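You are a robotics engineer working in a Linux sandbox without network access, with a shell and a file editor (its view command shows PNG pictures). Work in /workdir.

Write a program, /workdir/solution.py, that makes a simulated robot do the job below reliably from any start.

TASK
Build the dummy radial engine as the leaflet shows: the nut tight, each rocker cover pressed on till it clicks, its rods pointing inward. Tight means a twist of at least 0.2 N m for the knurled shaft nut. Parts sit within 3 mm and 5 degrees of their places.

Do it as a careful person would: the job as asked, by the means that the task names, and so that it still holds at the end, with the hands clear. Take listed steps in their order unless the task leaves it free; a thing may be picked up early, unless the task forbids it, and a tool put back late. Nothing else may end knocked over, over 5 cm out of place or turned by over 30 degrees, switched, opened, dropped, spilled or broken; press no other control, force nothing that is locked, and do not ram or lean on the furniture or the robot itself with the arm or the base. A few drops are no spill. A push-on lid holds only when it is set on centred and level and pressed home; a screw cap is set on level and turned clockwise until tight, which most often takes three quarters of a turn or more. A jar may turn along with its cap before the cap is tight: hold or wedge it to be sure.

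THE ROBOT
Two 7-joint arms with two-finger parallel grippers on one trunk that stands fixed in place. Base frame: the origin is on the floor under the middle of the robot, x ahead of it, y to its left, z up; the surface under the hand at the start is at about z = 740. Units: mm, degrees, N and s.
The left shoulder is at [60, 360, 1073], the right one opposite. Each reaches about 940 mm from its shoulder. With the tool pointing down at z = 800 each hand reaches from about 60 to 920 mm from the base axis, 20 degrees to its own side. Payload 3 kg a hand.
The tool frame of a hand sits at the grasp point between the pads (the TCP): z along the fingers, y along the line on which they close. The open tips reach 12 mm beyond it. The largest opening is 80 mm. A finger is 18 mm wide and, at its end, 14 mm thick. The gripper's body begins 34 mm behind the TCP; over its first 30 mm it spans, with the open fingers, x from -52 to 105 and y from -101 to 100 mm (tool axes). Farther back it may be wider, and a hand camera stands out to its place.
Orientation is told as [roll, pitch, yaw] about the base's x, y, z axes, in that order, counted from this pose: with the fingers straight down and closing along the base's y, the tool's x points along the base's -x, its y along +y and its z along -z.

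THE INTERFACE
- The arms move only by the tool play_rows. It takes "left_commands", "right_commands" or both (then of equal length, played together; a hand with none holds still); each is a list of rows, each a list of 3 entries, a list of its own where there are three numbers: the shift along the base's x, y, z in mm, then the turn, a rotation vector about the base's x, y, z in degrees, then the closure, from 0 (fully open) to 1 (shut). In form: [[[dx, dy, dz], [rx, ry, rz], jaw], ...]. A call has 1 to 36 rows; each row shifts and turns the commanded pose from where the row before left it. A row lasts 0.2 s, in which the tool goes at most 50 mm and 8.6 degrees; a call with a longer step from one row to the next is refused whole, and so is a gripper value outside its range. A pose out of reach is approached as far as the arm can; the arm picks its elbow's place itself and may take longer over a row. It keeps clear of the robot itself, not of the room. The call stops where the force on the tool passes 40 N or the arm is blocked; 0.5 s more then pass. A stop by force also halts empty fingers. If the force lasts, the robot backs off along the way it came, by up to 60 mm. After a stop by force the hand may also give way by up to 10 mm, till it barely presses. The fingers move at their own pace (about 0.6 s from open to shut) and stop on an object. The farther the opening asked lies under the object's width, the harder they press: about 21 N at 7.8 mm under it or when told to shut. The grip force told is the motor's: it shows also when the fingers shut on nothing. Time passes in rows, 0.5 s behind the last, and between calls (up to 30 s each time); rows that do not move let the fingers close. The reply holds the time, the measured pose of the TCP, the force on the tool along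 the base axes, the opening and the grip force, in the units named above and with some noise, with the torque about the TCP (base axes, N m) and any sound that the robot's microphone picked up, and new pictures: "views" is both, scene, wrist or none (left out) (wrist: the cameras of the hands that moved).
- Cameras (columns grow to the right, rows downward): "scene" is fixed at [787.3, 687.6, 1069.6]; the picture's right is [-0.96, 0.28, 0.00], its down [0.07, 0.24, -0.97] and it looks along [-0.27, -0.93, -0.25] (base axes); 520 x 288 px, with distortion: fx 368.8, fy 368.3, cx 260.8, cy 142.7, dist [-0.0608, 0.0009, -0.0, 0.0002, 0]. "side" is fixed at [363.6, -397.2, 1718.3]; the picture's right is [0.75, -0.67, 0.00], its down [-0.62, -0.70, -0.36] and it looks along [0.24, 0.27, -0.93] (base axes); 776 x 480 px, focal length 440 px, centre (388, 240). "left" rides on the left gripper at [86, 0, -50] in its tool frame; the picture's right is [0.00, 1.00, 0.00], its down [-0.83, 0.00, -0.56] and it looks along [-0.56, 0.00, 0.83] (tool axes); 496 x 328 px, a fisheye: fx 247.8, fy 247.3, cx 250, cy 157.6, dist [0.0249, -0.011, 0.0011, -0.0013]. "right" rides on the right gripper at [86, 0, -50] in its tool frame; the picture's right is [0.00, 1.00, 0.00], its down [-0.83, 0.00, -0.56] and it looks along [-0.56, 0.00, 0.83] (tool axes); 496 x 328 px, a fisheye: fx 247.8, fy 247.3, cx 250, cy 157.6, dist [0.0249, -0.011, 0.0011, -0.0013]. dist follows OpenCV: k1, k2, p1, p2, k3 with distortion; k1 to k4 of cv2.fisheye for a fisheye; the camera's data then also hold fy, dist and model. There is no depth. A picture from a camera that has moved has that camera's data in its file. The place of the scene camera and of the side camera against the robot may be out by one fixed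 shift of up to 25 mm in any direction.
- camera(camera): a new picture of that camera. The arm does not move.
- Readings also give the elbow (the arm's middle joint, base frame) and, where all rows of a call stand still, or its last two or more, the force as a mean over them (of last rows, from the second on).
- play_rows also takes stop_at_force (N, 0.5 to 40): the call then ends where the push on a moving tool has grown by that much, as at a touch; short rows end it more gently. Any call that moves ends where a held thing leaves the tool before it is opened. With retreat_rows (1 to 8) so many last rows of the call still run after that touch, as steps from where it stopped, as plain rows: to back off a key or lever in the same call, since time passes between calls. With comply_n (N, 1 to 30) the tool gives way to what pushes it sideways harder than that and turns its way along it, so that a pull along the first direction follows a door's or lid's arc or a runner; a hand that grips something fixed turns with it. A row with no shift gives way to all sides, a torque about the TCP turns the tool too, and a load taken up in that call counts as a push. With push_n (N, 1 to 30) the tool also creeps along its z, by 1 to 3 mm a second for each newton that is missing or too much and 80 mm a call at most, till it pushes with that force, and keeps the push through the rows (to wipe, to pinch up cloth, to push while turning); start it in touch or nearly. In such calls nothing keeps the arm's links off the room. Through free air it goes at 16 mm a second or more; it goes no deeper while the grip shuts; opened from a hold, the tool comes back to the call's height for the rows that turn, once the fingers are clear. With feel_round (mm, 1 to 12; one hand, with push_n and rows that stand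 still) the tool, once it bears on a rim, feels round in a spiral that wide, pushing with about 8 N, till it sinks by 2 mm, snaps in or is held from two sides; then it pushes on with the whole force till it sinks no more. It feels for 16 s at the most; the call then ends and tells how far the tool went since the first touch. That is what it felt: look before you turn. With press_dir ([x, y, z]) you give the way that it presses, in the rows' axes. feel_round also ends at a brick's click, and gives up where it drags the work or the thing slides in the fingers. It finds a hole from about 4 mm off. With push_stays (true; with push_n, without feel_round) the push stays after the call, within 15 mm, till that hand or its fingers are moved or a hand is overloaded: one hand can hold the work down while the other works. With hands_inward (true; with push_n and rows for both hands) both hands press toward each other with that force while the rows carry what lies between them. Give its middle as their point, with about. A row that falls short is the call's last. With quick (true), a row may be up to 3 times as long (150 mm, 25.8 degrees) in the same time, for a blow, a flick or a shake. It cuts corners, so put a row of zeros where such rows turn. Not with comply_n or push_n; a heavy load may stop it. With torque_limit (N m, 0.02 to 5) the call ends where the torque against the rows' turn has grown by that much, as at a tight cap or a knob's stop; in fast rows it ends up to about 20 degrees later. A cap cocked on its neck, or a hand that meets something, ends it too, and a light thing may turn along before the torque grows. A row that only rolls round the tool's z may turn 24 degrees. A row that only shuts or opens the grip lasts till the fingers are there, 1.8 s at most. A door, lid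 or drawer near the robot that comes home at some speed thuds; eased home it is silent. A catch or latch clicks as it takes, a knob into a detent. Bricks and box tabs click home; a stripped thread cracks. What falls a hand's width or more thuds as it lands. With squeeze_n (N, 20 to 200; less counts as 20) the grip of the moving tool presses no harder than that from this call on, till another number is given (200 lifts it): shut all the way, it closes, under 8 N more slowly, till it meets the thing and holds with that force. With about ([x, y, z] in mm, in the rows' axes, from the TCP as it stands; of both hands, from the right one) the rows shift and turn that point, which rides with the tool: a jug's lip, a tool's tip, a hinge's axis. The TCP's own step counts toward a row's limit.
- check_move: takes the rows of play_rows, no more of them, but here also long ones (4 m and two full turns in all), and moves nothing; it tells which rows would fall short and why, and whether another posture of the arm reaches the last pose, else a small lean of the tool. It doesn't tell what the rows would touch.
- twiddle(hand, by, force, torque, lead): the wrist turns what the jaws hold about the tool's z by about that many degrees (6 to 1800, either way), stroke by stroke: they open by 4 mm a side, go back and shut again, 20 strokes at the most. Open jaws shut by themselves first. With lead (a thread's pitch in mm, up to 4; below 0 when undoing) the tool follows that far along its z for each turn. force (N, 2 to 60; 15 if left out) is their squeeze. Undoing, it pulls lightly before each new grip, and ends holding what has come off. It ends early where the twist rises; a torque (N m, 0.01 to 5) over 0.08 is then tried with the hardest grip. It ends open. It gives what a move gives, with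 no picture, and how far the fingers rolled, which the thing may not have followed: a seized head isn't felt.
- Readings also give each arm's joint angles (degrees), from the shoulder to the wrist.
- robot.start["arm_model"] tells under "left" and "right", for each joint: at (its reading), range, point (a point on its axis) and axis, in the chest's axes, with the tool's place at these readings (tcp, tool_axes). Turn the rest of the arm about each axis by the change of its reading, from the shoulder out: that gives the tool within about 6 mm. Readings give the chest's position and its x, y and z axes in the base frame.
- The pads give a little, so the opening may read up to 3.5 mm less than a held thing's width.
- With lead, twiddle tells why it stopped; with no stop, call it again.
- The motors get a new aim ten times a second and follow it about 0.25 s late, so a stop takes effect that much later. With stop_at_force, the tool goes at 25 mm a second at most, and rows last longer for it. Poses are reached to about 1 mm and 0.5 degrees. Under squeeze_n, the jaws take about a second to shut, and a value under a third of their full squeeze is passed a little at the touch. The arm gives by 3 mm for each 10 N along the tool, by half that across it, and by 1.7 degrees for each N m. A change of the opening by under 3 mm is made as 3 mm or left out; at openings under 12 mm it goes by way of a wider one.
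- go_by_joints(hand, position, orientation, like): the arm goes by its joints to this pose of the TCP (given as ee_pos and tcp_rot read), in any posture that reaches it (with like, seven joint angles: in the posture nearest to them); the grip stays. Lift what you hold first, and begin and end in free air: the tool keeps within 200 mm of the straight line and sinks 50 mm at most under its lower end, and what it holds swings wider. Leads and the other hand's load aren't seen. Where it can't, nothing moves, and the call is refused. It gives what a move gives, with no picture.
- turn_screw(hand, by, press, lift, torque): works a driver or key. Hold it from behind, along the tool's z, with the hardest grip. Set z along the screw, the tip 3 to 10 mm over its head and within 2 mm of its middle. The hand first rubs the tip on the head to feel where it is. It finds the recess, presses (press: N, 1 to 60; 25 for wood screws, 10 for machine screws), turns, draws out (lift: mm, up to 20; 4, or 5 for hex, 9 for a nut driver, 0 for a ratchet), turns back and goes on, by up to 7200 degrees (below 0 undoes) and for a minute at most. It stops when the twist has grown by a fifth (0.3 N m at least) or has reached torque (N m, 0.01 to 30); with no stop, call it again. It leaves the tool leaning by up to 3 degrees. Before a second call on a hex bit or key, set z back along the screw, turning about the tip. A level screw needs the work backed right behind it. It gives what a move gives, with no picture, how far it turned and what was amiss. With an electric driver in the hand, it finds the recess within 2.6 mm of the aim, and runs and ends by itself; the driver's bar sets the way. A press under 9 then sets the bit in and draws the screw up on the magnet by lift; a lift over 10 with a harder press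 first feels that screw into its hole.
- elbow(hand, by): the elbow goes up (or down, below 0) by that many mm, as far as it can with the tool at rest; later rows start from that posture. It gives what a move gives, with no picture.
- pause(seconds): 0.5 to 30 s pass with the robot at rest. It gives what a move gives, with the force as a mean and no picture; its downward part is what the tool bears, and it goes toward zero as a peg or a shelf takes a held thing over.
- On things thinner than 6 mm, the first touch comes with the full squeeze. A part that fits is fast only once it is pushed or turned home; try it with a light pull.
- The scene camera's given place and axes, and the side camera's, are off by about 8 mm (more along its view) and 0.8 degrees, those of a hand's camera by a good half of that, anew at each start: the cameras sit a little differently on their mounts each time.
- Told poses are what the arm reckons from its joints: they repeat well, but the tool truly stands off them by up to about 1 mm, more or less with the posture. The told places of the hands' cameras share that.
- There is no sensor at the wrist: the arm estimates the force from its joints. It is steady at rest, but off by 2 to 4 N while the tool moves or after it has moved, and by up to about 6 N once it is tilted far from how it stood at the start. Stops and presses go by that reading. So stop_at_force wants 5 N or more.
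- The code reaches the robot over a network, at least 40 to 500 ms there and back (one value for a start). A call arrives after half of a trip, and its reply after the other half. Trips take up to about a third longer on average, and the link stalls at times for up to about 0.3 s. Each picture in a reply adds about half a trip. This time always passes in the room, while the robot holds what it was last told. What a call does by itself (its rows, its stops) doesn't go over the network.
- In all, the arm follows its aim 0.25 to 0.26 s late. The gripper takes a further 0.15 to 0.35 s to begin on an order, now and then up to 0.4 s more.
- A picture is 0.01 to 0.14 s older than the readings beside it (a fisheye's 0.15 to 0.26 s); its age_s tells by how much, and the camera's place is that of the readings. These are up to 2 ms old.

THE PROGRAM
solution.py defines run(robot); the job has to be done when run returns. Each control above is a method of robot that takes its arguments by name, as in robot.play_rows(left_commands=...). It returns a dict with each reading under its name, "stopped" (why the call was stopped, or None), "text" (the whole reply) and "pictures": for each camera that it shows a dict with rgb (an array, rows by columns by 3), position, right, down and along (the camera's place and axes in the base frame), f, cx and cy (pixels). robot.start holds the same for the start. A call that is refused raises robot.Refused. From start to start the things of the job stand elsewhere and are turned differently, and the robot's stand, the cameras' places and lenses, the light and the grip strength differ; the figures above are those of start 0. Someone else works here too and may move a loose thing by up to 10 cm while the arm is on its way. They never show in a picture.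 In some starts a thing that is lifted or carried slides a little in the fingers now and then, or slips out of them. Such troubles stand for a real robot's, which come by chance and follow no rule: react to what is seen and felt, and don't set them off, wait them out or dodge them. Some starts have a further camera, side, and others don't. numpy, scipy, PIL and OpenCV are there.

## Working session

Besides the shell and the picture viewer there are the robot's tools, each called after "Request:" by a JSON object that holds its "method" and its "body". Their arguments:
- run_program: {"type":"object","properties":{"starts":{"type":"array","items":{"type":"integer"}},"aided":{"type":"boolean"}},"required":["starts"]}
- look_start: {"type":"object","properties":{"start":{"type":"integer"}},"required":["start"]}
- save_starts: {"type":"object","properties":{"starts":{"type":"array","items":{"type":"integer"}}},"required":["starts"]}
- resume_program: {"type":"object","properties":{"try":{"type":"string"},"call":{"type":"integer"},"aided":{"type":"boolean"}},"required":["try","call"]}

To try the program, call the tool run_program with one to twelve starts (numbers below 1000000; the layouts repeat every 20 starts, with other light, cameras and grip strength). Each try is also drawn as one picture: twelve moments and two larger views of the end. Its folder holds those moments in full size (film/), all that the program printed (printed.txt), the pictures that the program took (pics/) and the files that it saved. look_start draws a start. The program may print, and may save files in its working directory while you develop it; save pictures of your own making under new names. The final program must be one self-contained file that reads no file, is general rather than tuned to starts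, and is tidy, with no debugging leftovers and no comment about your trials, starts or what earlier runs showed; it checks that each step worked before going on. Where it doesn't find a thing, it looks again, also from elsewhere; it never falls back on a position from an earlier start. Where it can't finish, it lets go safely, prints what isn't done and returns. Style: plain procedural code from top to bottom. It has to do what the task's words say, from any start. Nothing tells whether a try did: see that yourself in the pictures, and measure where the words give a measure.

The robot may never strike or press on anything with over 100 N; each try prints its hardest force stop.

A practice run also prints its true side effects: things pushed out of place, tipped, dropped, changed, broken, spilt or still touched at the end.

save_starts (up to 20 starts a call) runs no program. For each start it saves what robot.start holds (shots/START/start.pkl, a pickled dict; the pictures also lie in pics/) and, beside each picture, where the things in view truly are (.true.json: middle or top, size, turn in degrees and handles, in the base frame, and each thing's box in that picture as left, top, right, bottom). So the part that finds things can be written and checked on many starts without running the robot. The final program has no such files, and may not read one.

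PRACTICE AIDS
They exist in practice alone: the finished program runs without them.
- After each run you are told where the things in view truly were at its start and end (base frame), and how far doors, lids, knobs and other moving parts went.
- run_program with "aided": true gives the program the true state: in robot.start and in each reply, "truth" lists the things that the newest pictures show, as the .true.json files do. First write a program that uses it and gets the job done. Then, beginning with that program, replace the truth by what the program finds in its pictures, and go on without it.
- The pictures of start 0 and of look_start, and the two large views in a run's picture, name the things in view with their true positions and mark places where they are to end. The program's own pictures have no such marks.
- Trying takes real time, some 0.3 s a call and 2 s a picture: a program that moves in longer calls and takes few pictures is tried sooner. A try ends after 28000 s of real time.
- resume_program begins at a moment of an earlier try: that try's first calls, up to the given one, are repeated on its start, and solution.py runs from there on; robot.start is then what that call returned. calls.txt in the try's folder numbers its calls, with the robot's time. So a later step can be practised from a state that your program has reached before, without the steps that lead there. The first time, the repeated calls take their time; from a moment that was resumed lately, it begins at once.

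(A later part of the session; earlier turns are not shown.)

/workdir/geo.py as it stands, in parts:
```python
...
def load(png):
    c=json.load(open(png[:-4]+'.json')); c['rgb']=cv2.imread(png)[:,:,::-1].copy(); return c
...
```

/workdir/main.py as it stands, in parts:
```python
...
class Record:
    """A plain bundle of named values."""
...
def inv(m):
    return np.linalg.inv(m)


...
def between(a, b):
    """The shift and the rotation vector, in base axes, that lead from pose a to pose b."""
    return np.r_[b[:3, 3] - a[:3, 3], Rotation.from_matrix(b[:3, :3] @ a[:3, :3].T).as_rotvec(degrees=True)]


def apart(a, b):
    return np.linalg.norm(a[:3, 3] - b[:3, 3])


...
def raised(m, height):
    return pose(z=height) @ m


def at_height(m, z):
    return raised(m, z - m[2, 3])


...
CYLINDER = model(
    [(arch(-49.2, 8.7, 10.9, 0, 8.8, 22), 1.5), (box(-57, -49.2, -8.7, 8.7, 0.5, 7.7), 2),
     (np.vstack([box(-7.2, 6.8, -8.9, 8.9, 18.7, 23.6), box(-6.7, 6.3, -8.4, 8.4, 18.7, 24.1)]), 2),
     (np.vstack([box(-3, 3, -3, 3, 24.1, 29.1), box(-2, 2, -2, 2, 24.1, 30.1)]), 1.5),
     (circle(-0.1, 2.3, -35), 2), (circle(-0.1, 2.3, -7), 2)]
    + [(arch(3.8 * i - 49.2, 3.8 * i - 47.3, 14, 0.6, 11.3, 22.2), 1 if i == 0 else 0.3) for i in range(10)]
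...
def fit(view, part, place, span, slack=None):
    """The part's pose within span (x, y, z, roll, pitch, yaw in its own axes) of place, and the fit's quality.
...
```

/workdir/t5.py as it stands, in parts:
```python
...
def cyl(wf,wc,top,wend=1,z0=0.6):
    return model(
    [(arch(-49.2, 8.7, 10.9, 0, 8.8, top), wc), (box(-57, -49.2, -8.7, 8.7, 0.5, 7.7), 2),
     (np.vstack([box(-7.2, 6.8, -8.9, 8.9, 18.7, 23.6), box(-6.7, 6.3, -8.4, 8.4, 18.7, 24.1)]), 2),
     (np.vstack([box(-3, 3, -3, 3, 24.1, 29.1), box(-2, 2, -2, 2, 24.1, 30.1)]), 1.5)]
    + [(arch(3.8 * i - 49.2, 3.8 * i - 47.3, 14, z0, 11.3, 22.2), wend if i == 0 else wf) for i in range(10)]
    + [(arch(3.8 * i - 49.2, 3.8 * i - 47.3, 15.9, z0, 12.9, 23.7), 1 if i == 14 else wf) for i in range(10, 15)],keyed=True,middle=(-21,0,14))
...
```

```bash
cd /workdir && export OMP_NUM_THREADS=1 OPENBLAS_NUM_THREADS=1; cat > t6.py <<'E'
from rp import *
exec(open('t5.py').read().split('M={')[0])
A=pickle.load(open('allfits.pkl','rb'))
D=pickle.load(open('cylviews.pkl','rb'))
M={'.3 1.5 22':cyl(.3,1.5,22),'.1 1.5 20.5':cyl(.1,1.5,20.5),'.08 1 21':cyl(.08,1,21,.5),'.05 1 19':cyl(.05,1,19),'.1 1 19 e.3':cyl(.1,1,19,.3),'.1 .5 21 e.3':cyl(.1,.5,21,.3)}
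for n,m in M.items():
    m.name='c'; E=[];S=[]
    for d in D:
        v=Record(**d[3])
        if d[0]=='hand':
            way=min(CYLINDER.holds,key=lambda w:np.abs(between(inv(w.grasp),inv(v.tool)@d[4])).sum()); start=v.tool@inv(way.grasp)
            p,q=fit(v,m,start,(2.5,1.5,1,0,0,0),(1,1,.5,.3,.5,.5)); p2,q2=fit(v,m,start,(5,2,8,0,18,0),(1.5,1,4,1,6,1))
            E.append([*between(np.eye(4),inv(start)@p)[[0,2,4]],q,*between(np.eye(4),inv(start)@p2)[[0,2,4]],q2])
        if d[0]=='engine' and v.tool[2,3]<830:
            pl=min((d[4]@s for s in CYLINDER.seats),key=lambda s:apart(s,v.tool)); pl=at_height(pl,760)
            h,q=fit(v,m,pl,(1.5,1.5,0,0,0,1.5),(1,1,.5,.3,.3,1)); a,q2=fit(v,m,raised(pl,4),(4,4,4,0,8,6),(3,3,4,4,4,4))
            S.append([*between(np.eye(4),inv(pl)@h)[[0,2]],q,*between(np.eye(4),inv(pl)@a)[[0,2,4]],q2-q])
    print(n,len(E),'hand',np.mean(E,0),np.std(E,0)); print('     seat',len(S),np.mean(S,0),np.min(S,0),np.max(S,0))
E
time python3 t6.py
```

```text
.3 1.5 22 21 hand [ 0.72  0.44 -0.25  0.72  0.76  0.49 -0.23  0.72] [0.48 0.31 0.24 0.03 0.5  0.34 0.34 0.04]
     seat 22 [ 0.02  0.09  0.65 -0.14  0.47 -0.5   0.  ] [-0.62 -0.38  0.05 -4.   -0.48 -8.   -0.05] [0.54 0.56 0.77 0.6  8.   0.29 0.03]
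.1 1.5 20.5 21 hand [ 0.76  0.51 -0.21  0.7   0.77  0.5  -0.26  0.7 ] [0.49 0.3  0.29 0.05 0.46 0.36 0.51 0.04]
     seat 22 [-0.03  0.14  0.62 -0.22  0.15 -0.73  0.  ] [-2.   -0.37  0.04 -4.   -2.38 -8.   -0.04] [0.58 0.66 0.76 0.52 8.   0.42 0.06]
.08 1 21 21 hand [ 0.73  0.49 -0.22  0.71  0.73  0.46 -0.29  0.71] [0.48 0.29 0.26 0.04 0.46 0.4  0.56 0.04]
     seat 22 [-0.09  0.08  0.6  -0.27  0.07 -0.89  0.01] [-2.37 -0.36  0.03 -4.   -1.73 -8.   -0.05] [0.5  0.62 0.73 0.47 8.   0.33 0.11]
.05 1 19 21 hand [ 0.79  0.52 -0.16  0.73  0.83  0.55 -0.17  0.73] [0.49 0.29 0.29 0.05 0.49 0.35 0.53 0.05]
     seat 22 [ 0.01  0.07  0.64 -0.26  0.03 -0.95  0.  ] [-0.55 -0.3   0.07 -4.   -2.29 -8.   -0.07] [0.55 0.56 0.76 0.49 8.   0.41 0.05]
.1 1 19 e.3 21 hand [ 0.78  0.49 -0.23  0.73  0.82  0.42 -0.47  0.73] [0.49 0.3  0.25 0.05 0.48 0.41 0.86 0.04]
     seat 22 [-0.01  0.02  0.65 -0.21  0.26 -0.69  0.  ] [-0.6  -0.39  0.05 -4.   -1.29 -8.   -0.05] [0.5  0.51 0.78 0.46 8.   0.33 0.09]
.1 .5 21 e.3 21 hand [ 0.67  0.44 -0.23  0.71  0.7   0.39 -0.42  0.72] [0.47 0.28 0.24 0.04 0.46 0.38 0.7  0.04]
     seat 22 [-0.14  0.03  0.6  -0.06 -0.14 -0.62  0.01] [-3.   -0.42  0.   -0.89 -1.97 -3.12 -0.02] [0.54 0.55 0.74 0.79 4.   0.26 0.06]
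real	0m48.740s
user	0m35.965s
sys	0m26.075s
```

```bash
cd /workdir; ls; wc -l src/*.py; cat src/a.py
```

```text
__pycache__
allfits.pkl
ba.py
cal19.pkl
cal4.pkl
cal6.pkl
coll.py
coll2.py
cylP.pkl
cylviews.pkl
dev.py
geo.py
jobs.pkl
lib.py
main.py
meas.py
mk.py
mont.py
nut.pkl
off.py
ph.py
pics
rp.py
runs
shape.py
shots
shp.py
solution.py
src
src_019
start0
summ.py
t.py
t2.py
t3.py
t4.py
t5.py
t6.py
tmp1.py
tplan.py
v
vis.py
wrap.txt
  545 src/a.py
  176 src/b.py
  154 src/c.py
  161 src/d.py
  189 src/e.py
   70 src/f.py
 1295 total
"""Builds the dummy radial engine with the two hand cameras.

Poses are 4x4 matrices in the base frame (mm, degrees). A hand's pose is the identity where its fingers point
straight down and close along y; its camera then lies toward -x. A part's origin is on its underside.
"""
import cv2
import numpy as np
from scipy.optimize import least_squares
from scipy.spatial import ConvexHull
from scipy.spatial.transform import Rotation

HANDS = ("left", "right")
TABLE = 740.0
CRUISE = TABLE + 175
DECK = 20.0
SHAFT_TOP = 94.0
NUT_DOWN = 80.0
PALM = 34.0
SLOT = 360 / 7
SPARE_OPENING = 14.0
STIFFNESS = 2.1
MOST_SURVEYS = 5


class Record:
    """A plain bundle of named values."""

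    def __init__(self, **values):
        self.__dict__.update(values)


class Mishap(Exception):
    """A step did not go as planned; the bench has to be looked over again."""


# Geometry

def pose(x=0.0, y=0.0, z=0.0, yaw=0.0, pitch=0.0, roll=0.0):
    m = np.eye(4)
    m[:3, :3] = Rotation.from_euler("xyz", [roll, pitch, yaw], degrees=True).as_matrix()
    m[:3, 3] = x, y, z
    return m


def nudge(step):
    """The pose made of a shift and a rotation vector."""
    m = np.eye(4)
    m[:3, :3] = cv2.Rodrigues(np.radians(np.asarray(step[3:], float)))[0]
    m[:3, 3] = step[:3]
    return m


def inv(m):
    return np.linalg.inv(m)


def apply(m, points):
    return np.asarray(points, float) @ m[:3, :3].T + m[:3, 3]


def between(a, b):
    """The shift and the rotation vector, in base axes, that lead from pose a to pose b."""
    return np.r_[b[:3, 3] - a[:3, 3], Rotation.from_matrix(b[:3, :3] @ a[:3, :3].T).as_rotvec(degrees=True)]


def apart(a, b):
    return np.linalg.norm(a[:3, 3] - b[:3, 3])


def yaw_of(m):
    return np.degrees(np.arctan2(m[1, 0], m[0, 0]))


def tilt_of(m):
    return np.degrees(np.arccos(np.clip(m[2, 2], -1, 1)))


def raised(m, height):
    return pose(z=height) @ m


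def at_height(m, z):
    return raised(m, z - m[2, 3])


def box(x0, x1, y0, y1, z0, z1):
    return np.array([[x, y, z] for x in (x0, x1) for y in (y0, y1) for z in (z0, z1)], float)


def lathe(profile, x=0.0, y=0.0):
    n = int(np.clip(2 * max(r for r, _ in profile), 12, 64))
    a = np.arange(n) * 2 * np.pi / n
    grow = 2 / (1 + np.cos(np.pi / n))
    return np.vstack([np.c_[x + grow * r * np.cos(a), y + grow * r * np.sin(a), np.full(n, z)] for r, z in profile])


def arch(x0, x1, half, z0, z1, z2):
    a = np.radians([0, 30, 60, 90])
    side = [(half, z0)] + list(zip(half * np.cos(a), z1 + (z2 - z1) * np.sin(a)))
    return np.array([[x, s * y, z] for x in (x0, x1) for s in (-1, 1) for y, z in side])


def rounded(points, radius):
    ball = [pose(yaw=a, pitch=b)[:3, 0] for a in range(0, 360, 30) for b in range(-90, 91, 30)]
    return (np.asarray(points, float)[:, None] + radius * np.array(ball)).reshape(-1, 3)


def model(pieces, **facts):
    """Edge samples and faces of a body made of convex pieces, each given as (corner points, weight of its edges)."""
    rows, solids = [], []
    for index, (points, weight) in enumerate(pieces):
        points = np.unique(np.round(points, 6), axis=0)
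        hull = ConvexHull(points)
        faces = hull.equations
        solids.append(np.unique(np.round(faces, 4), axis=0))
        for i, (corners, neighbours) in enumerate(zip(hull.simplices, hull.neighbors)):
            for k, j in enumerate(neighbours):
                if j > i and faces[i, :3] @ faces[j, :3] < 0.9999:
                    a, b = points[np.delete(corners, k)]
                    length = np.linalg.norm(b - a)
                    count = int(length / 2.5) + 1
                    for s in (np.arange(count) + 0.5) / count:
                        rows.append([*(a + s * (b - a)), *(b - a) / length, *faces[i, :3], *faces[j, :3],
                                     weight * length / count, index])
    rows = np.array(rows)
    cloud = rows[np.unique(np.round(rows[:, :3] / 3), axis=0, return_index=True)[1], :3]
    return Record(point=rows[:, :3], tangent=rows[:, 3:6], left=rows[:, 6:9], right=rows[:, 9:12], weight=rows[:, 12],
                  owner=rows[:, 13].astype(int), solids=solids, cloud=cloud, **facts)


def joined(members, keyed=True):
    """One model of several (model, pose) pairs that hide each other."""
    first = np.cumsum([0] + [len(part.solids) for part, _ in members])
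    whole = {name: np.vstack([getattr(part, name) @ at[:3, :3].T for part, at in members])
             for name in ("tangent", "left", "right")}
    whole.update({name: np.vstack([apply(at, getattr(part, name)) for part, at in members]) for name in ("point", "cloud")})
    return Record(weight=np.concatenate([part.weight for part, _ in members]),
                  owner=np.concatenate([part.owner + k for (part, _), k in zip(members, first)]),
                  solids=[faces @ inv(at) for part, at in members for faces in part.solids], keyed=keyed, **whole)


def circle(z, radius=4.15, x=0.0):
    return lathe([(radius, z), (radius, z + 0.05)], x)


def hold(x, low, width, yaw=0.0, pitch=0.0, back=0.0, cost=0.0):
    """A way to take a part: the pads over its point x, the fingertips at the height low, width between them."""
    lean = np.radians(abs(pitch))
    grasp = pose(x, 0, low + 6 * np.cos(lean) + 9 * np.sin(lean), yaw) @ pose(-back, pitch=pitch) @ pose(z=6)
    return Record(grasp=grasp, width=width, opening=min(width + SPARE_OPENING, 80), cost=cost + abs(pitch) / 5 + back)


def keyed_holds(x, low, width):
    return [hold(x, low + rise, width, yaw, pitch, cost=rise + (yaw == 0))
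            for yaw, pitch, rise in ((180, 0, 0), (180, 0, 3), (180, 12, 0), (0, 15, 0), (0, 15, 3), (0, 32, -2))]


def pinches(x, z, width, turns):
    """(frame, width) pairs: the pads may close along the frame's y, with their tips up to 8 mm past its origin."""
    return [(pose(x, 0, z, turn), width) for turn in turns]


def round_grips(low, width):
    return dict(keyed=False, holds=[hold(0, low, width)], pinches=pinches(0, low + 8, width, range(0, 180, 15)))


# The kit. seats: a part's places on the plate; entry: how far above its seat it meets its pegs, stud, boss or shaft;
# holds: the ways to carry it to its seat; pinches: where else it can be taken, out of a tight place or after a fall;
# lies: the (pitch, roll) at which it can rest when it has fallen over; sure: the least quality of a fit that counts.

SPOKES = [pose(yaw=k * SLOT) for k in range(7)]
RIM = model([(circle(DECK, 100), 0.5)], keyed=False)
PLATE = model([(circle(DECK, 100), 0.5), (lathe([(29, DECK), (29, 28)]), 0.5),
               (lathe([(4, 28), (4, SHAFT_TOP)]), 0.5)]
              + [(apply(spoke, lathe([(2, DECK), (2, DECK + 6)], r)), 3) for spoke in SPOKES for r in (52, 80)],
              keyed=True)
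CYLINDER = model(
    [(arch(-49.2, 8.7, 10.9, 0, 8.8, 22), 1.5), (box(-57, -49.2, -8.7, 8.7, 0.5, 7.7), 2),
     (np.vstack([box(-7.2, 6.8, -8.9, 8.9, 18.7, 23.6), box(-6.7, 6.3, -8.4, 8.4, 18.7, 24.1)]), 2),
     (np.vstack([box(-3, 3, -3, 3, 24.1, 29.1), box(-2, 2, -2, 2, 24.1, 30.1)]), 1.5),
     (circle(-0.1, 2.3, -35), 2), (circle(-0.1, 2.3, -7), 2)]
    + [(arch(3.8 * i - 49.2, 3.8 * i - 47.3, 14, 0.6, 11.3, 22.2), 1 if i == 0 else 0.3) for i in range(10)]
    + [(arch(3.8 * i - 49.2, 3.8 * i - 47.3, 15.9, 0.6, 12.9, 23.7), 1 if i == 14 else 0.3) for i in range(10, 15)],
    name="cylinder", middle=(-21, 0, 14), entry=6, sure=0.45, seats=[spoke @ pose(87, 0, DECK) for spoke in SPOKES],
    keyed=True, holds=keyed_holds(-21, 4, 28), pinches=pinches(-21, 12, 28, [0]) + pinches(-20, 17.5, 58, [90]),
    lies=[(0, roll) for roll in (-150, -120, -90, 90, 120, 150, 180)] + [(90, 0)])
CRANKCASE = model(
    [(lathe([(37, 0), (37, 9), (33, 14)]), 1), (lathe([(20, 14), (20, 27), (19, 28)]), 1), (circle(28), 6), (circle(-0.1), 6)],
    name="crankcase front", middle=(0, 0, 28), entry=66, sure=0.55, seats=[pose(z=28)], lies=[(0, 180)],
    **round_grips(21, 40))
CRANKCASE.pinches += pinches(0, 4, 74, range(0, 180, 15))
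RING = model(
    [(lathe([(29.5, 0), (29.5, 8), (28.6, 9)]), 1), (circle(9, 20.45), 2)],
    name="ignition ring", middle=(0, 0, 6), entry=14, sure=0.55, seats=[pose(z=42)], lies=[], **round_grips(3, 59))
HOUSING = model(
    [(lathe([(22, 0), (22, 4), (21, 10), (18.5, 16.5), (15.8, 21), (13.1, 24)]), 1), (circle(24), 4), (circle(-0.1), 4)],
    name="gear housing", middle=(0, 0, 12), entry=38, sure=0.6, seats=[pose(z=56)], lies=[(0, 105), (0, 125), (0, 180)],
    **round_grips(2, 44))
NUT = model(
    [(lathe([(13.3, 0), (13.3, 13.1), (12.5, 14)]), 1), (circle(14), 3), (circle(-0.1), 3)],
    name="shaft nut", middle=(0, 0, 14), entry=7, sure=0.65, seats=[pose(z=87)], lies=[(0, 90)], **round_grips(2.5, 26.5))
COVER = model(
    [(rounded(box(-6, 6, -13, 13, 2, 10), 2), 1), (box(-3.2, 3.2, -3.2, 3.2, -0.1, -0.05), 2)]
    + [(lathe([(1.55, 12), (1.55, 12.7)], 0, y), 3) for y in (-8, 8)]
    + [(rounded([[-8, 9.3 * side, 2.5], [-43.5, 5.2 * side, 2.5]], 1.35), 0.4) for side in (-1, 1)],
    name="rocker cover", middle=(0, 0, 7), entry=4, sure=0.6, seats=[spoke @ pose(87, 0, DECK + 24.3) for spoke in SPOKES],
    keyed=True, holds=keyed_holds(0, 2, 30) + [hold(0, 5.5, 16, yaw, cost=6) for yaw in (90, 270)],
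    pinches=pinches(0, 10, 30, [0]) + pinches(0, 13.5, 34, range(15, 180, 15)),
    lies=[(0, 180), (-12, 180), (0, -90), (0, 90), (90, 0)])
KIT = (CYLINDER, CRANKCASE, RING, HOUSING, NUT, COVER)


def hand_boxes(opening):
    """The gripper as boxes (x0, x1, y0, y1, z0, z1) in the hand's frame."""
    half = opening / 2
    return np.array([(-9, 9, half, half + 14, -12, 10), (-9, 9, -half - 14, -half, -12, 10),
                     (-10, 10, half, half + 30, 10, PALM), (-10, 10, -half - 30, -half, 10, PALM),
                     (-32, 32, -104, 104, PALM, 100), (25, 52, -20, 20, PALM, 100), (-105, -32, -15, 15, PALM, 70),
                     (-50, 50, -50, 50, 100, 260)])


# Pictures and model fitting

def project(view, points):
    c = (np.asarray(points, float) - view.camera[:3, 3]) @ view.camera[:3, :3]
    r = np.maximum(np.hypot(c[..., 0], c[..., 1]), 1e-9)
    angle = np.arctan2(r, c[..., 2])
    scale = angle * np.polyval(view.lens, np.minimum(angle * angle, 3.0)) / r
    return view.centre + view.focal * c[..., :2] * scale[..., None]


def on_level(view, uv, z):
    """Where the rays of these pixels meet the height z."""
    xy = (np.asarray(uv, float) - view.centre) / view.focal
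    angle = bent = np.maximum(np.linalg.norm(xy, axis=-1, keepdims=True), 1e-9)
    for _ in range(5):
        angle = bent / np.polyval(view.lens, angle * angle)
    ray = np.concatenate([xy * np.sin(angle) / bent, np.cos(angle)], -1) @ view.camera[:3, :3].T
    return view.camera[:3, 3] + ray * (z - view.camera[2, 3]) / np.minimum(ray[..., 2:], -1e-3)


def sample(image, uv):
    flat = np.asarray(uv, np.float32).reshape(-1, 2)
    padded = np.zeros((len(flat) // 1024 * 1024 + 1024, 2), np.float32)
    padded[:len(flat)] = flat
    out = cv2.remap(image, padded.reshape(-1, 1024, 2), None, cv2.INTER_LINEAR)
    return out.reshape(len(padded), -1)[:len(flat)].reshape(uv.shape[:-1] + image.shape[2:])


def vivid(colours):
    return 2 * colours - colours.mean(-1, keepdims=True)


def disc(size):
    return cv2.getStructuringElement(cv2.MORPH_ELLIPSE, (size, size))


def blank_out(view, points):
    """Leaves what lies behind the hull of these points out of all later fits in the view."""
    hull = cv2.convexHull(np.round(project(view, points)).astype(np.int32))
    cv2.fillConvexPoly(view.free, hull, 0)
    cv2.polylines(view.free, [hull], True, 0, 3)


def make_view(picture, hand, tool, opening, mount):
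    told = np.eye(4)
    told[:3] = np.array([picture["right"], picture["down"], picture["along"], picture["position"]]).T
    soft = cv2.GaussianBlur(picture["rgb"].astype(np.float32), (0, 0), 0.7) + 25
    tone = vivid(np.log(soft))
    gx, gy = cv2.Sobel(tone, cv2.CV_32F, 1, 0, scale=1 / 8), cv2.Sobel(tone, cv2.CV_32F, 0, 1, scale=1 / 8)
    xx, xy, yy = (gx * gx).sum(2), (gx * gy).sum(2), (gy * gy).sum(2)
    view = Record(
        hand=hand, tool=tool, told=told, camera=told @ mount, lens=[*picture["dist"][::-1], 1.0],
        centre=np.array([picture["cx"], picture["cy"]]), focal=np.array([picture["f"], picture["fy"]]), soft=soft,
        grain=np.dstack([xx - yy, 2 * xy]) / (xx + yy + 0.08 ** 2)[..., None], free=np.zeros(xx.shape, np.float32))
    cv2.circle(view.free, np.round(view.centre).astype(int), int(1.1 * picture["f"]), 1, -1)
    cv2.rectangle(view.free, (0, 0), (xx.shape[1] - 1, xx.shape[0] - 1), 0, 5)
    half = opening / 2
    for side in (-1, 1):
        tip = box(-9, 9, half + 1, half + 14, -12, 6)
        link = np.vstack([box(-9, 9, half + 4, half + 16, 4, 6), box(-9, 9, half + 10, half + 32, 28, PALM)])
        for piece in (tip, link, box(-26, 0, 0, 50, PALM, 60), box(-26, 0, 50, 104, PALM, 60)):
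            blank_out(view, apply(tool, piece * [1, side, 1]))
    return view


def outline(part, eye):
    """Which edge samples of the part show from the eye (given in the part's frame)."""
    ray = eye - part.point
    ray /= np.linalg.norm(ray, axis=1, keepdims=True)
    left, right = (part.left * ray).sum(1) > 0, (part.right * ray).sum(1) > 0
    sharp = (part.left * part.right).sum(1) < 0.8
    keep = np.flatnonzero((left != right) | (left & right & sharp))
    for index, faces in enumerate(part.solids):
        gap = (part.point[keep] + 0.3 * ray[keep]) @ faces[:, :3].T + faces[:, 3]
        rate = ray[keep] @ faces[:, :3].T
        reach = -gap / np.where(np.abs(rate) < 1e-9, 1e-9, rate)
        enter = np.where(rate <= -1e-9, reach, 0).max(1, initial=0)
        leave = np.where(rate > -1e-9, reach, np.inf).min(1, initial=np.inf)
        keep = keep[(enter >= leave) | (part.owner[keep] == index)]
    return keep


def seen_edges(view, part, place):
    """The part's edge samples in the view: points, pixel normals and weights, and the share that isn't covered."""
    keep = outline(part, apply(inv(place), view.camera[:3, 3]))
    points = part.point[keep]
    uv = project(view, apply(place, points))
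    along = (project(view, apply(place, points + 0.05 * part.tangent[keep])) - uv) / 0.05
    size = np.maximum(np.linalg.norm(along, axis=1), 1e-6)
    weight, free = part.weight[keep] * size, sample(view.free, uv) > 0.9
    normal = along[:, ::-1] * [-1, 1] / size[:, None]
    return points[free], normal[free], weight[free], weight[free].sum() / max(weight.sum(), 1e-9)


def pixel_rates(view, place, points):
    uv = project(view, apply(place, points))
    return uv, np.stack([(project(view, apply(place @ nudge(0.01 * e), points)) - uv) / 0.01 for e in np.eye(6)], -1)


def doubled(normal):
    """Directions with their angle doubled, so that opposite ones are alike."""
    return np.c_[normal[:, 0] ** 2 - normal[:, 1] ** 2, 2 * normal[:, 0] * normal[:, 1]]


def search(view, part, place, span, pixels):
    """Tries a grid of poses, span (mm, degrees) to either side, for the best agreement of edge directions."""
    points, normal, weight, shown = seen_edges(view, part, place)
    if shown < 0.15:
        return place, 0.0
    chosen = np.searchsorted(np.cumsum(weight), (np.arange(240) + 0.5) / 240 * weight.sum())
    uv, rates = (a.astype(np.float32) for a in pixel_rates(view, place, points[chosen]))
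    paces = pixels / np.maximum(np.sqrt((rates ** 2).sum(1).mean(0)), 0.05)
    axes = [np.linspace(-s, s, 2 * int(np.ceil(s / pace)) + 1) for s, pace in zip(span, paces)]
    grid = np.stack(np.meshgrid(*axes, indexing="ij"), -1).reshape(-1, 6).astype(np.float32)
    expected = doubled(normal[chosen]).ravel().astype(np.float32)
    score = np.concatenate([
        sample(view.grain, uv + (chunk @ rates.reshape(-1, 6).T).reshape(len(chunk), -1, 2)).reshape(len(chunk), -1)
        @ expected for chunk in np.array_split(grid, len(grid) // 2000 + 1)])
    return place @ nudge(grid[score.argmax()]), score.max() / len(chosen)


def edge_offsets(view, uv, normal, width):
    """How far along its normal each sample's nearest edge lies (pixels), and how clear that edge is (0 to 1)."""
    s = np.arange(-width - 0.75, width + 0.8, 0.25)
    profile = sample(view.soft, uv[:, None] + s[:, None] * normal[:, None])
    profile = vivid(profile / np.maximum(profile.mean(1, keepdims=True), 1))
    slope = np.linalg.norm(profile[:, 4:] - profile[:, :-4], axis=-1)
    before, here, after, s = slope[:, :-2], slope[:, 1:-1], slope[:, 2:], s[3:-3]
    merit = np.where((here >= before) & (here > after) & (here > 0.035), np.sqrt(here) / (1 + (s / width) ** 2), 0)
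    peak = np.arange(len(uv)), merit.argmax(1)
    shift = (before - after)[peak] / np.minimum(2 * (before - 2 * here + after)[peak], -1e-9)
    return s[peak[1]] + 0.25 * np.clip(shift, -1, 1), np.where(merit[peak] > 0, here[peak] / (here[peak] + 0.1), 0)


def refine(view, part, place, expected, slack):
    """Pulls the part's edges onto the picture's; slack is the likely error of the expected pose on its six axes.

    Returns the pose and the share of the edges that agree with the picture.
    """
    points, normal, weight, shown = seen_edges(view, part, place)
    if shown < 0.15:
        return place, 0.0
    moved = between(np.eye(4), inv(expected) @ place) / np.where(slack > 0, slack, np.inf)
    for width in (2.5, 2.0, 1.5, 1.5, 1.5):
        uv, rates = pixel_rates(view, place, points)
        offset, strength = edge_offsets(view, uv, normal, width)
        rates = np.einsum("nk,nkj->nj", normal, rates) * slack
        trust = weight * strength / (1 + (offset / (0.4 * width)) ** 2)
        step = np.linalg.solve(np.eye(6) + rates.T @ (rates * trust[:, None]), rates.T @ (offset * trust) - moved)
        place, moved = place @ nudge(step * slack), moved + step
    grain = sample(view.grain, uv)
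    parallel = (grain * doubled(normal)).sum(1) > 0.5 * np.linalg.norm(grain, axis=1)
    return place, weight @ (np.minimum(2 * strength, 1) * (np.abs(offset) < 0.9) * parallel) / weight.sum()


def fit(view, part, place, span, slack=None):
    """The part's pose within span (x, y, z, roll, pitch, yaw in its own axes) of place, and the fit's quality.

    With slack, the likely error of place on these axes, it keeps to place in what the view leaves open.
    """
    axes = np.array([1, 1, 1, 1, 1, part.keyed], float)
    span = axes * span
    turns = np.linspace(-span[5], span[5], 2 * max(int(np.ceil(span[5] / 12)), 1) + 1)[1::2]
    tries = [search(view, part, place @ pose(yaw=turn), np.minimum(span, [99] * 5 + [12]), 1.8) for turn in turns]
    best = search(view, part, max(tries, key=lambda found: found[1])[0], np.minimum(span, 2), 0.9)[0]
    return refine(view, part, best, *((best, np.minimum(span, 2)) if slack is None else (place, axes * slack)))


def fit_lying(view, part, place, span):
    """Like fit, but with span in level axes about the part's middle, however the part lies."""
    middle = pose(*apply(place, part.middle))
    lie = inv(middle) @ place
    found, quality = fit(view, joined([(part, lie)], part.keyed or 10 < tilt_of(place) < 170), middle, span)
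    return found @ lie, quality


# Reading the bench

CELL = 2.0
GRID = np.stack(np.meshgrid(np.arange(150, 1000, CELL), np.arange(-750, 750, CELL), [TABLE], indexing="ij"), -1)[:, :, 0]
MAT_TINT = (-0.38, 0.2)


def tints(view):
    """Per pixel: log(red / green), log(green / blue) and log(green), with the colour cast taken out by the mat."""
    red, green, blue = cv2.split(np.log(cv2.GaussianBlur(view.soft, (0, 0), 0.7) - 20))
    tint = np.dstack([red - green, green - blue, green])
    mat = (tint[..., 0] < -0.2) & (tint[..., 1] > 0) & (view.free > 0)
    if mat.sum() > 2000:
        tint[..., :2] += np.float32(MAT_TINT - np.median(tint[mat][:, :2], axis=0))
    return tint


def overhead(views):
    """The tints of the table top on GRID, each cell from the nearest camera that sees it (NaN where none does)."""
    top, nearest = np.full(GRID.shape, np.nan, np.float32), np.full(GRID.shape[:2], np.inf)
    for view in views:
        uv, distance = project(view, GRID), np.linalg.norm(GRID - view.camera[:3, 3], axis=-1)
        better = (sample(cv2.erode(view.free, disc(25), borderValue=1), uv) > 0.99) & (distance < nearest)
        top[better], nearest[better] = sample(tints(view), uv[better]), distance[better]
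    return top


def patches(mask, close=1, clean=1):
    """The connected patches of a mask as arrays of (row, column), the largest first."""
    mask = cv2.morphologyEx(mask.astype(np.uint8), cv2.MORPH_CLOSE, disc(close))
    count, labels = cv2.connectedComponents(cv2.morphologyEx(mask, cv2.MORPH_OPEN, disc(clean)))
    cells = np.argwhere(labels)
    owner = labels[labels > 0]
    return sorted((cells[owner == i] for i in range(1, count)), key=len, reverse=True)


def is_green(top):
    return (top[..., 0] < -0.22) & (top[..., 1] > 0.05)


def find_mat(top):
    """The corners (x, y) of the cutting mat before the robot, front right and back left."""
    mats = [GRID[tuple(patch.T)][:, :2] for patch in patches(is_green(top), 3, 5) if len(patch) * CELL ** 2 > 4e4]
    if not mats:
        raise RuntimeError("the cutting mat is not in sight")
    return np.percentile(min(mats, key=lambda mat: abs(mat[:, 1].mean())), [0.2, 99.8], axis=0)


def within(corners):
    return ((GRID[..., :2] > corners[0]) & (GRID[..., :2] < corners[1])).all(-1)


def find_wall(top, mat):
    """The y of the wall, from the dark seam at the table's right end."""
    strip = np.ma.masked_invalid(top[(GRID[:, 0, 0] > mat[0, 0]) & (GRID[:, 0, 0] < mat[1, 0]), :, 2])
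    depth = np.ma.median(np.minimum(strip[:, :-16], strip[:, 16:]) - strip[:, 8:-8], axis=0).filled(0)
    y = GRID[0, 8:-8, 1]
    return y[np.argmax(depth * (y < mat[0, 1] - 25) * (y > mat[0, 1] - 250))] + 4


def find_leaflet(top, mat):
    """Points on the leaflet, which leans back behind the mat."""
    pale = (top[..., 0] + top[..., 1] < 0.42) & (top[..., 0] > -0.1) & within([mat[1] - (60, 800), mat[1] + (150, -60)])
    pale = cv2.morphologyEx(pale.astype(np.uint8), cv2.MORPH_OPEN, disc(7)) > 0
    foot, y = GRID[1:][pale[1:] & ~pale[:-1]][:, :2].T
    if len(y) < 50:
        return np.zeros((0, 3))
    lines = [(slope, offset) for slope in np.arange(-0.5, 0.5, 0.01) for offset in (foot - slope * y)[::10]]
    slope, offset = max(lines, key=lambda line: (np.abs(foot - line[0] * y - line[1]) < 4).sum())
    along = np.sort(y[np.abs(foot - slope * y - offset) < 10])
    along = max(np.split(along, np.flatnonzero(np.diff(along) > 30) + 1), key=len)
    across, up = np.meshgrid(np.arange(along[0] - 10, along[-1] + 15, 8), np.arange(0, 270, 8))
    back = up * np.tan(np.radians(30))
    return np.stack([offset + slope * across + back, across - slope * back, TABLE + up], -1).reshape(-1, 3)


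def find_clutter(top, mat):
    """Points over whatever stands on the neighbour's mat."""
    beside = within([(mat[0, 0] + 15, mat[1, 1] + 45), mat[1] + (-15, 200)])
    things = patches(beside & ~is_green(top) & np.isfinite(top[..., 0]), 1, 21)
    return np.vstack([np.zeros((0, 3))] + [GRID[tuple(patch[(patch % 3 == 0).all(1)].T)] + (0, 0, 48) for patch in things])


def hints(view):
    """(part, pixel) pairs where a patch of the picture has that part's colour or bore and about its size."""
    warm, yellow, light = cv2.split(tints(view))
    hollow = cv2.erode(light, cv2.circle(np.zeros((13, 13), np.uint8), (6, 6), 6, 1)) - light > 0.2
    cues = ((COVER, (warm > 0.6) & (yellow < 0.6), 3, 3, 250, 1300),
            (RING, (yellow > 0.72) & (warm < 0.55), 3, 1, 500, 2800),
            (HOUSING, yellow < -0.1, 3, 5, 600, 3000),
            (HOUSING, hollow & (cv2.erode(yellow, disc(13)) < 0), 1, 1, 3, 100),
            (CYLINDER, (warm > -0.2) & (warm + yellow < 0.33), 3, 9, 700, 4000),
            (CRANKCASE, hollow & (cv2.erode(yellow, disc(13)) < 0.12), 1, 1, 3, 100),
            (NUT, hollow, 1, 1, 3, 100))
    for part, mask, close, clean, least, most in cues:
        for patch in patches(mask & (view.free > 0), close, clean):
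            uv = patch.mean(0)[::-1]
            spot, right, down = on_level(view, uv + [(0, 0), (1, 0), (0, 1)], TABLE + part.middle[2])
            if least < len(patch) * np.linalg.norm(np.cross(right - spot, down - spot)) < most:
                yield part, uv


def resting(view, part, uv, pitch=0, roll=0):
    """The pose in which the part, so turned, rests on the table with its middle at this pixel."""
    lie = pose(pitch=pitch, roll=roll) @ pose(*-np.array(part.middle))
    return pose(*on_level(view, uv, TABLE - apply(lie, part.point)[:, 2].min())) @ lie


def find_parts(views, wanted, engine, fallen=None):
    """Those of the wanted parts that these views show beside the engine; the fallen kind need not stand upright."""
    leads = [(view, part, uv, apply(resting(view, part, uv), part.middle))
             for view in views for part, uv in hints(view) if part in wanted]
    found, tried = [], []
    for view, part, uv, spot in sorted(leads, key=lambda lead: np.linalg.norm(lead[3] - lead[0].camera[:3, 3])):
        if (np.linalg.norm(spot - view.camera[:3, 3]) > 430 or np.hypot(*(spot - engine[:3, 3])[:2]) < 105
                or sum(other is part and np.linalg.norm(at - spot) < 15 for other, at in tried) >= 3):
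            continue
        tried.append((part, spot))
        place, quality = fit_lying(view, part, resting(view, part, uv), (9, 9, 0, 0, 0, 180))
        for lie in part.lies if part is fallen else ():
            other, agreement = fit_lying(view, part, resting(view, part, uv, *lie), (9, 9, 0, 0, 0, 180))
            if agreement - 0.03 > quality:
                place, quality = other, agreement - 0.03
        if quality > part.sure and seen_edges(view, part, place)[3] > 0.7:
            found.append(Record(part=part, place=place, quality=quality, failures=0))
    kept = []
    for item in sorted(found, key=lambda item: (item.part is NUT, -item.quality)):
        if (all(np.hypot(*(centre_of(item) - centre_of(other))[:2]) > 24 for other in kept)
                and sum(other.part is item.part for other in kept) < wanted.count(item.part)):
            kept.append(item)
    return kept


def find_engine(views, mat, engine):
    """The pose of the engine, which is the widest thing on the mat, and the fit's quality."""
    top = overhead(views)
    covered = within(mat) & np.isfinite(top[..., 0]) & ~is_green(top)
    width = cv2.distanceTransform(covered.astype(np.uint8), cv2.DIST_L2, 5)
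    seed = pose(*GRID[np.unravel_index(width.argmax(), width.shape)])
    views = sorted(views, key=lambda view: -seen_edges(view, RIM, seed)[3] / apart(view.camera, seed))[:2]
    rims = [fit(view, RIM, seed, (30, 30, 8, 0, 0, 0))[0] for view in views]
    place, quality = max((fit(view, engine, rim, (3, 3, 0, 0, 0, 180), (2, 2, 2, 0, 0, 2)) for view, rim in zip(views, rims)),
                         key=lambda t: t[1])
    return at_height(place, TABLE), quality


def centre_of(item):
    return apply(item.place, item.part.middle)
```

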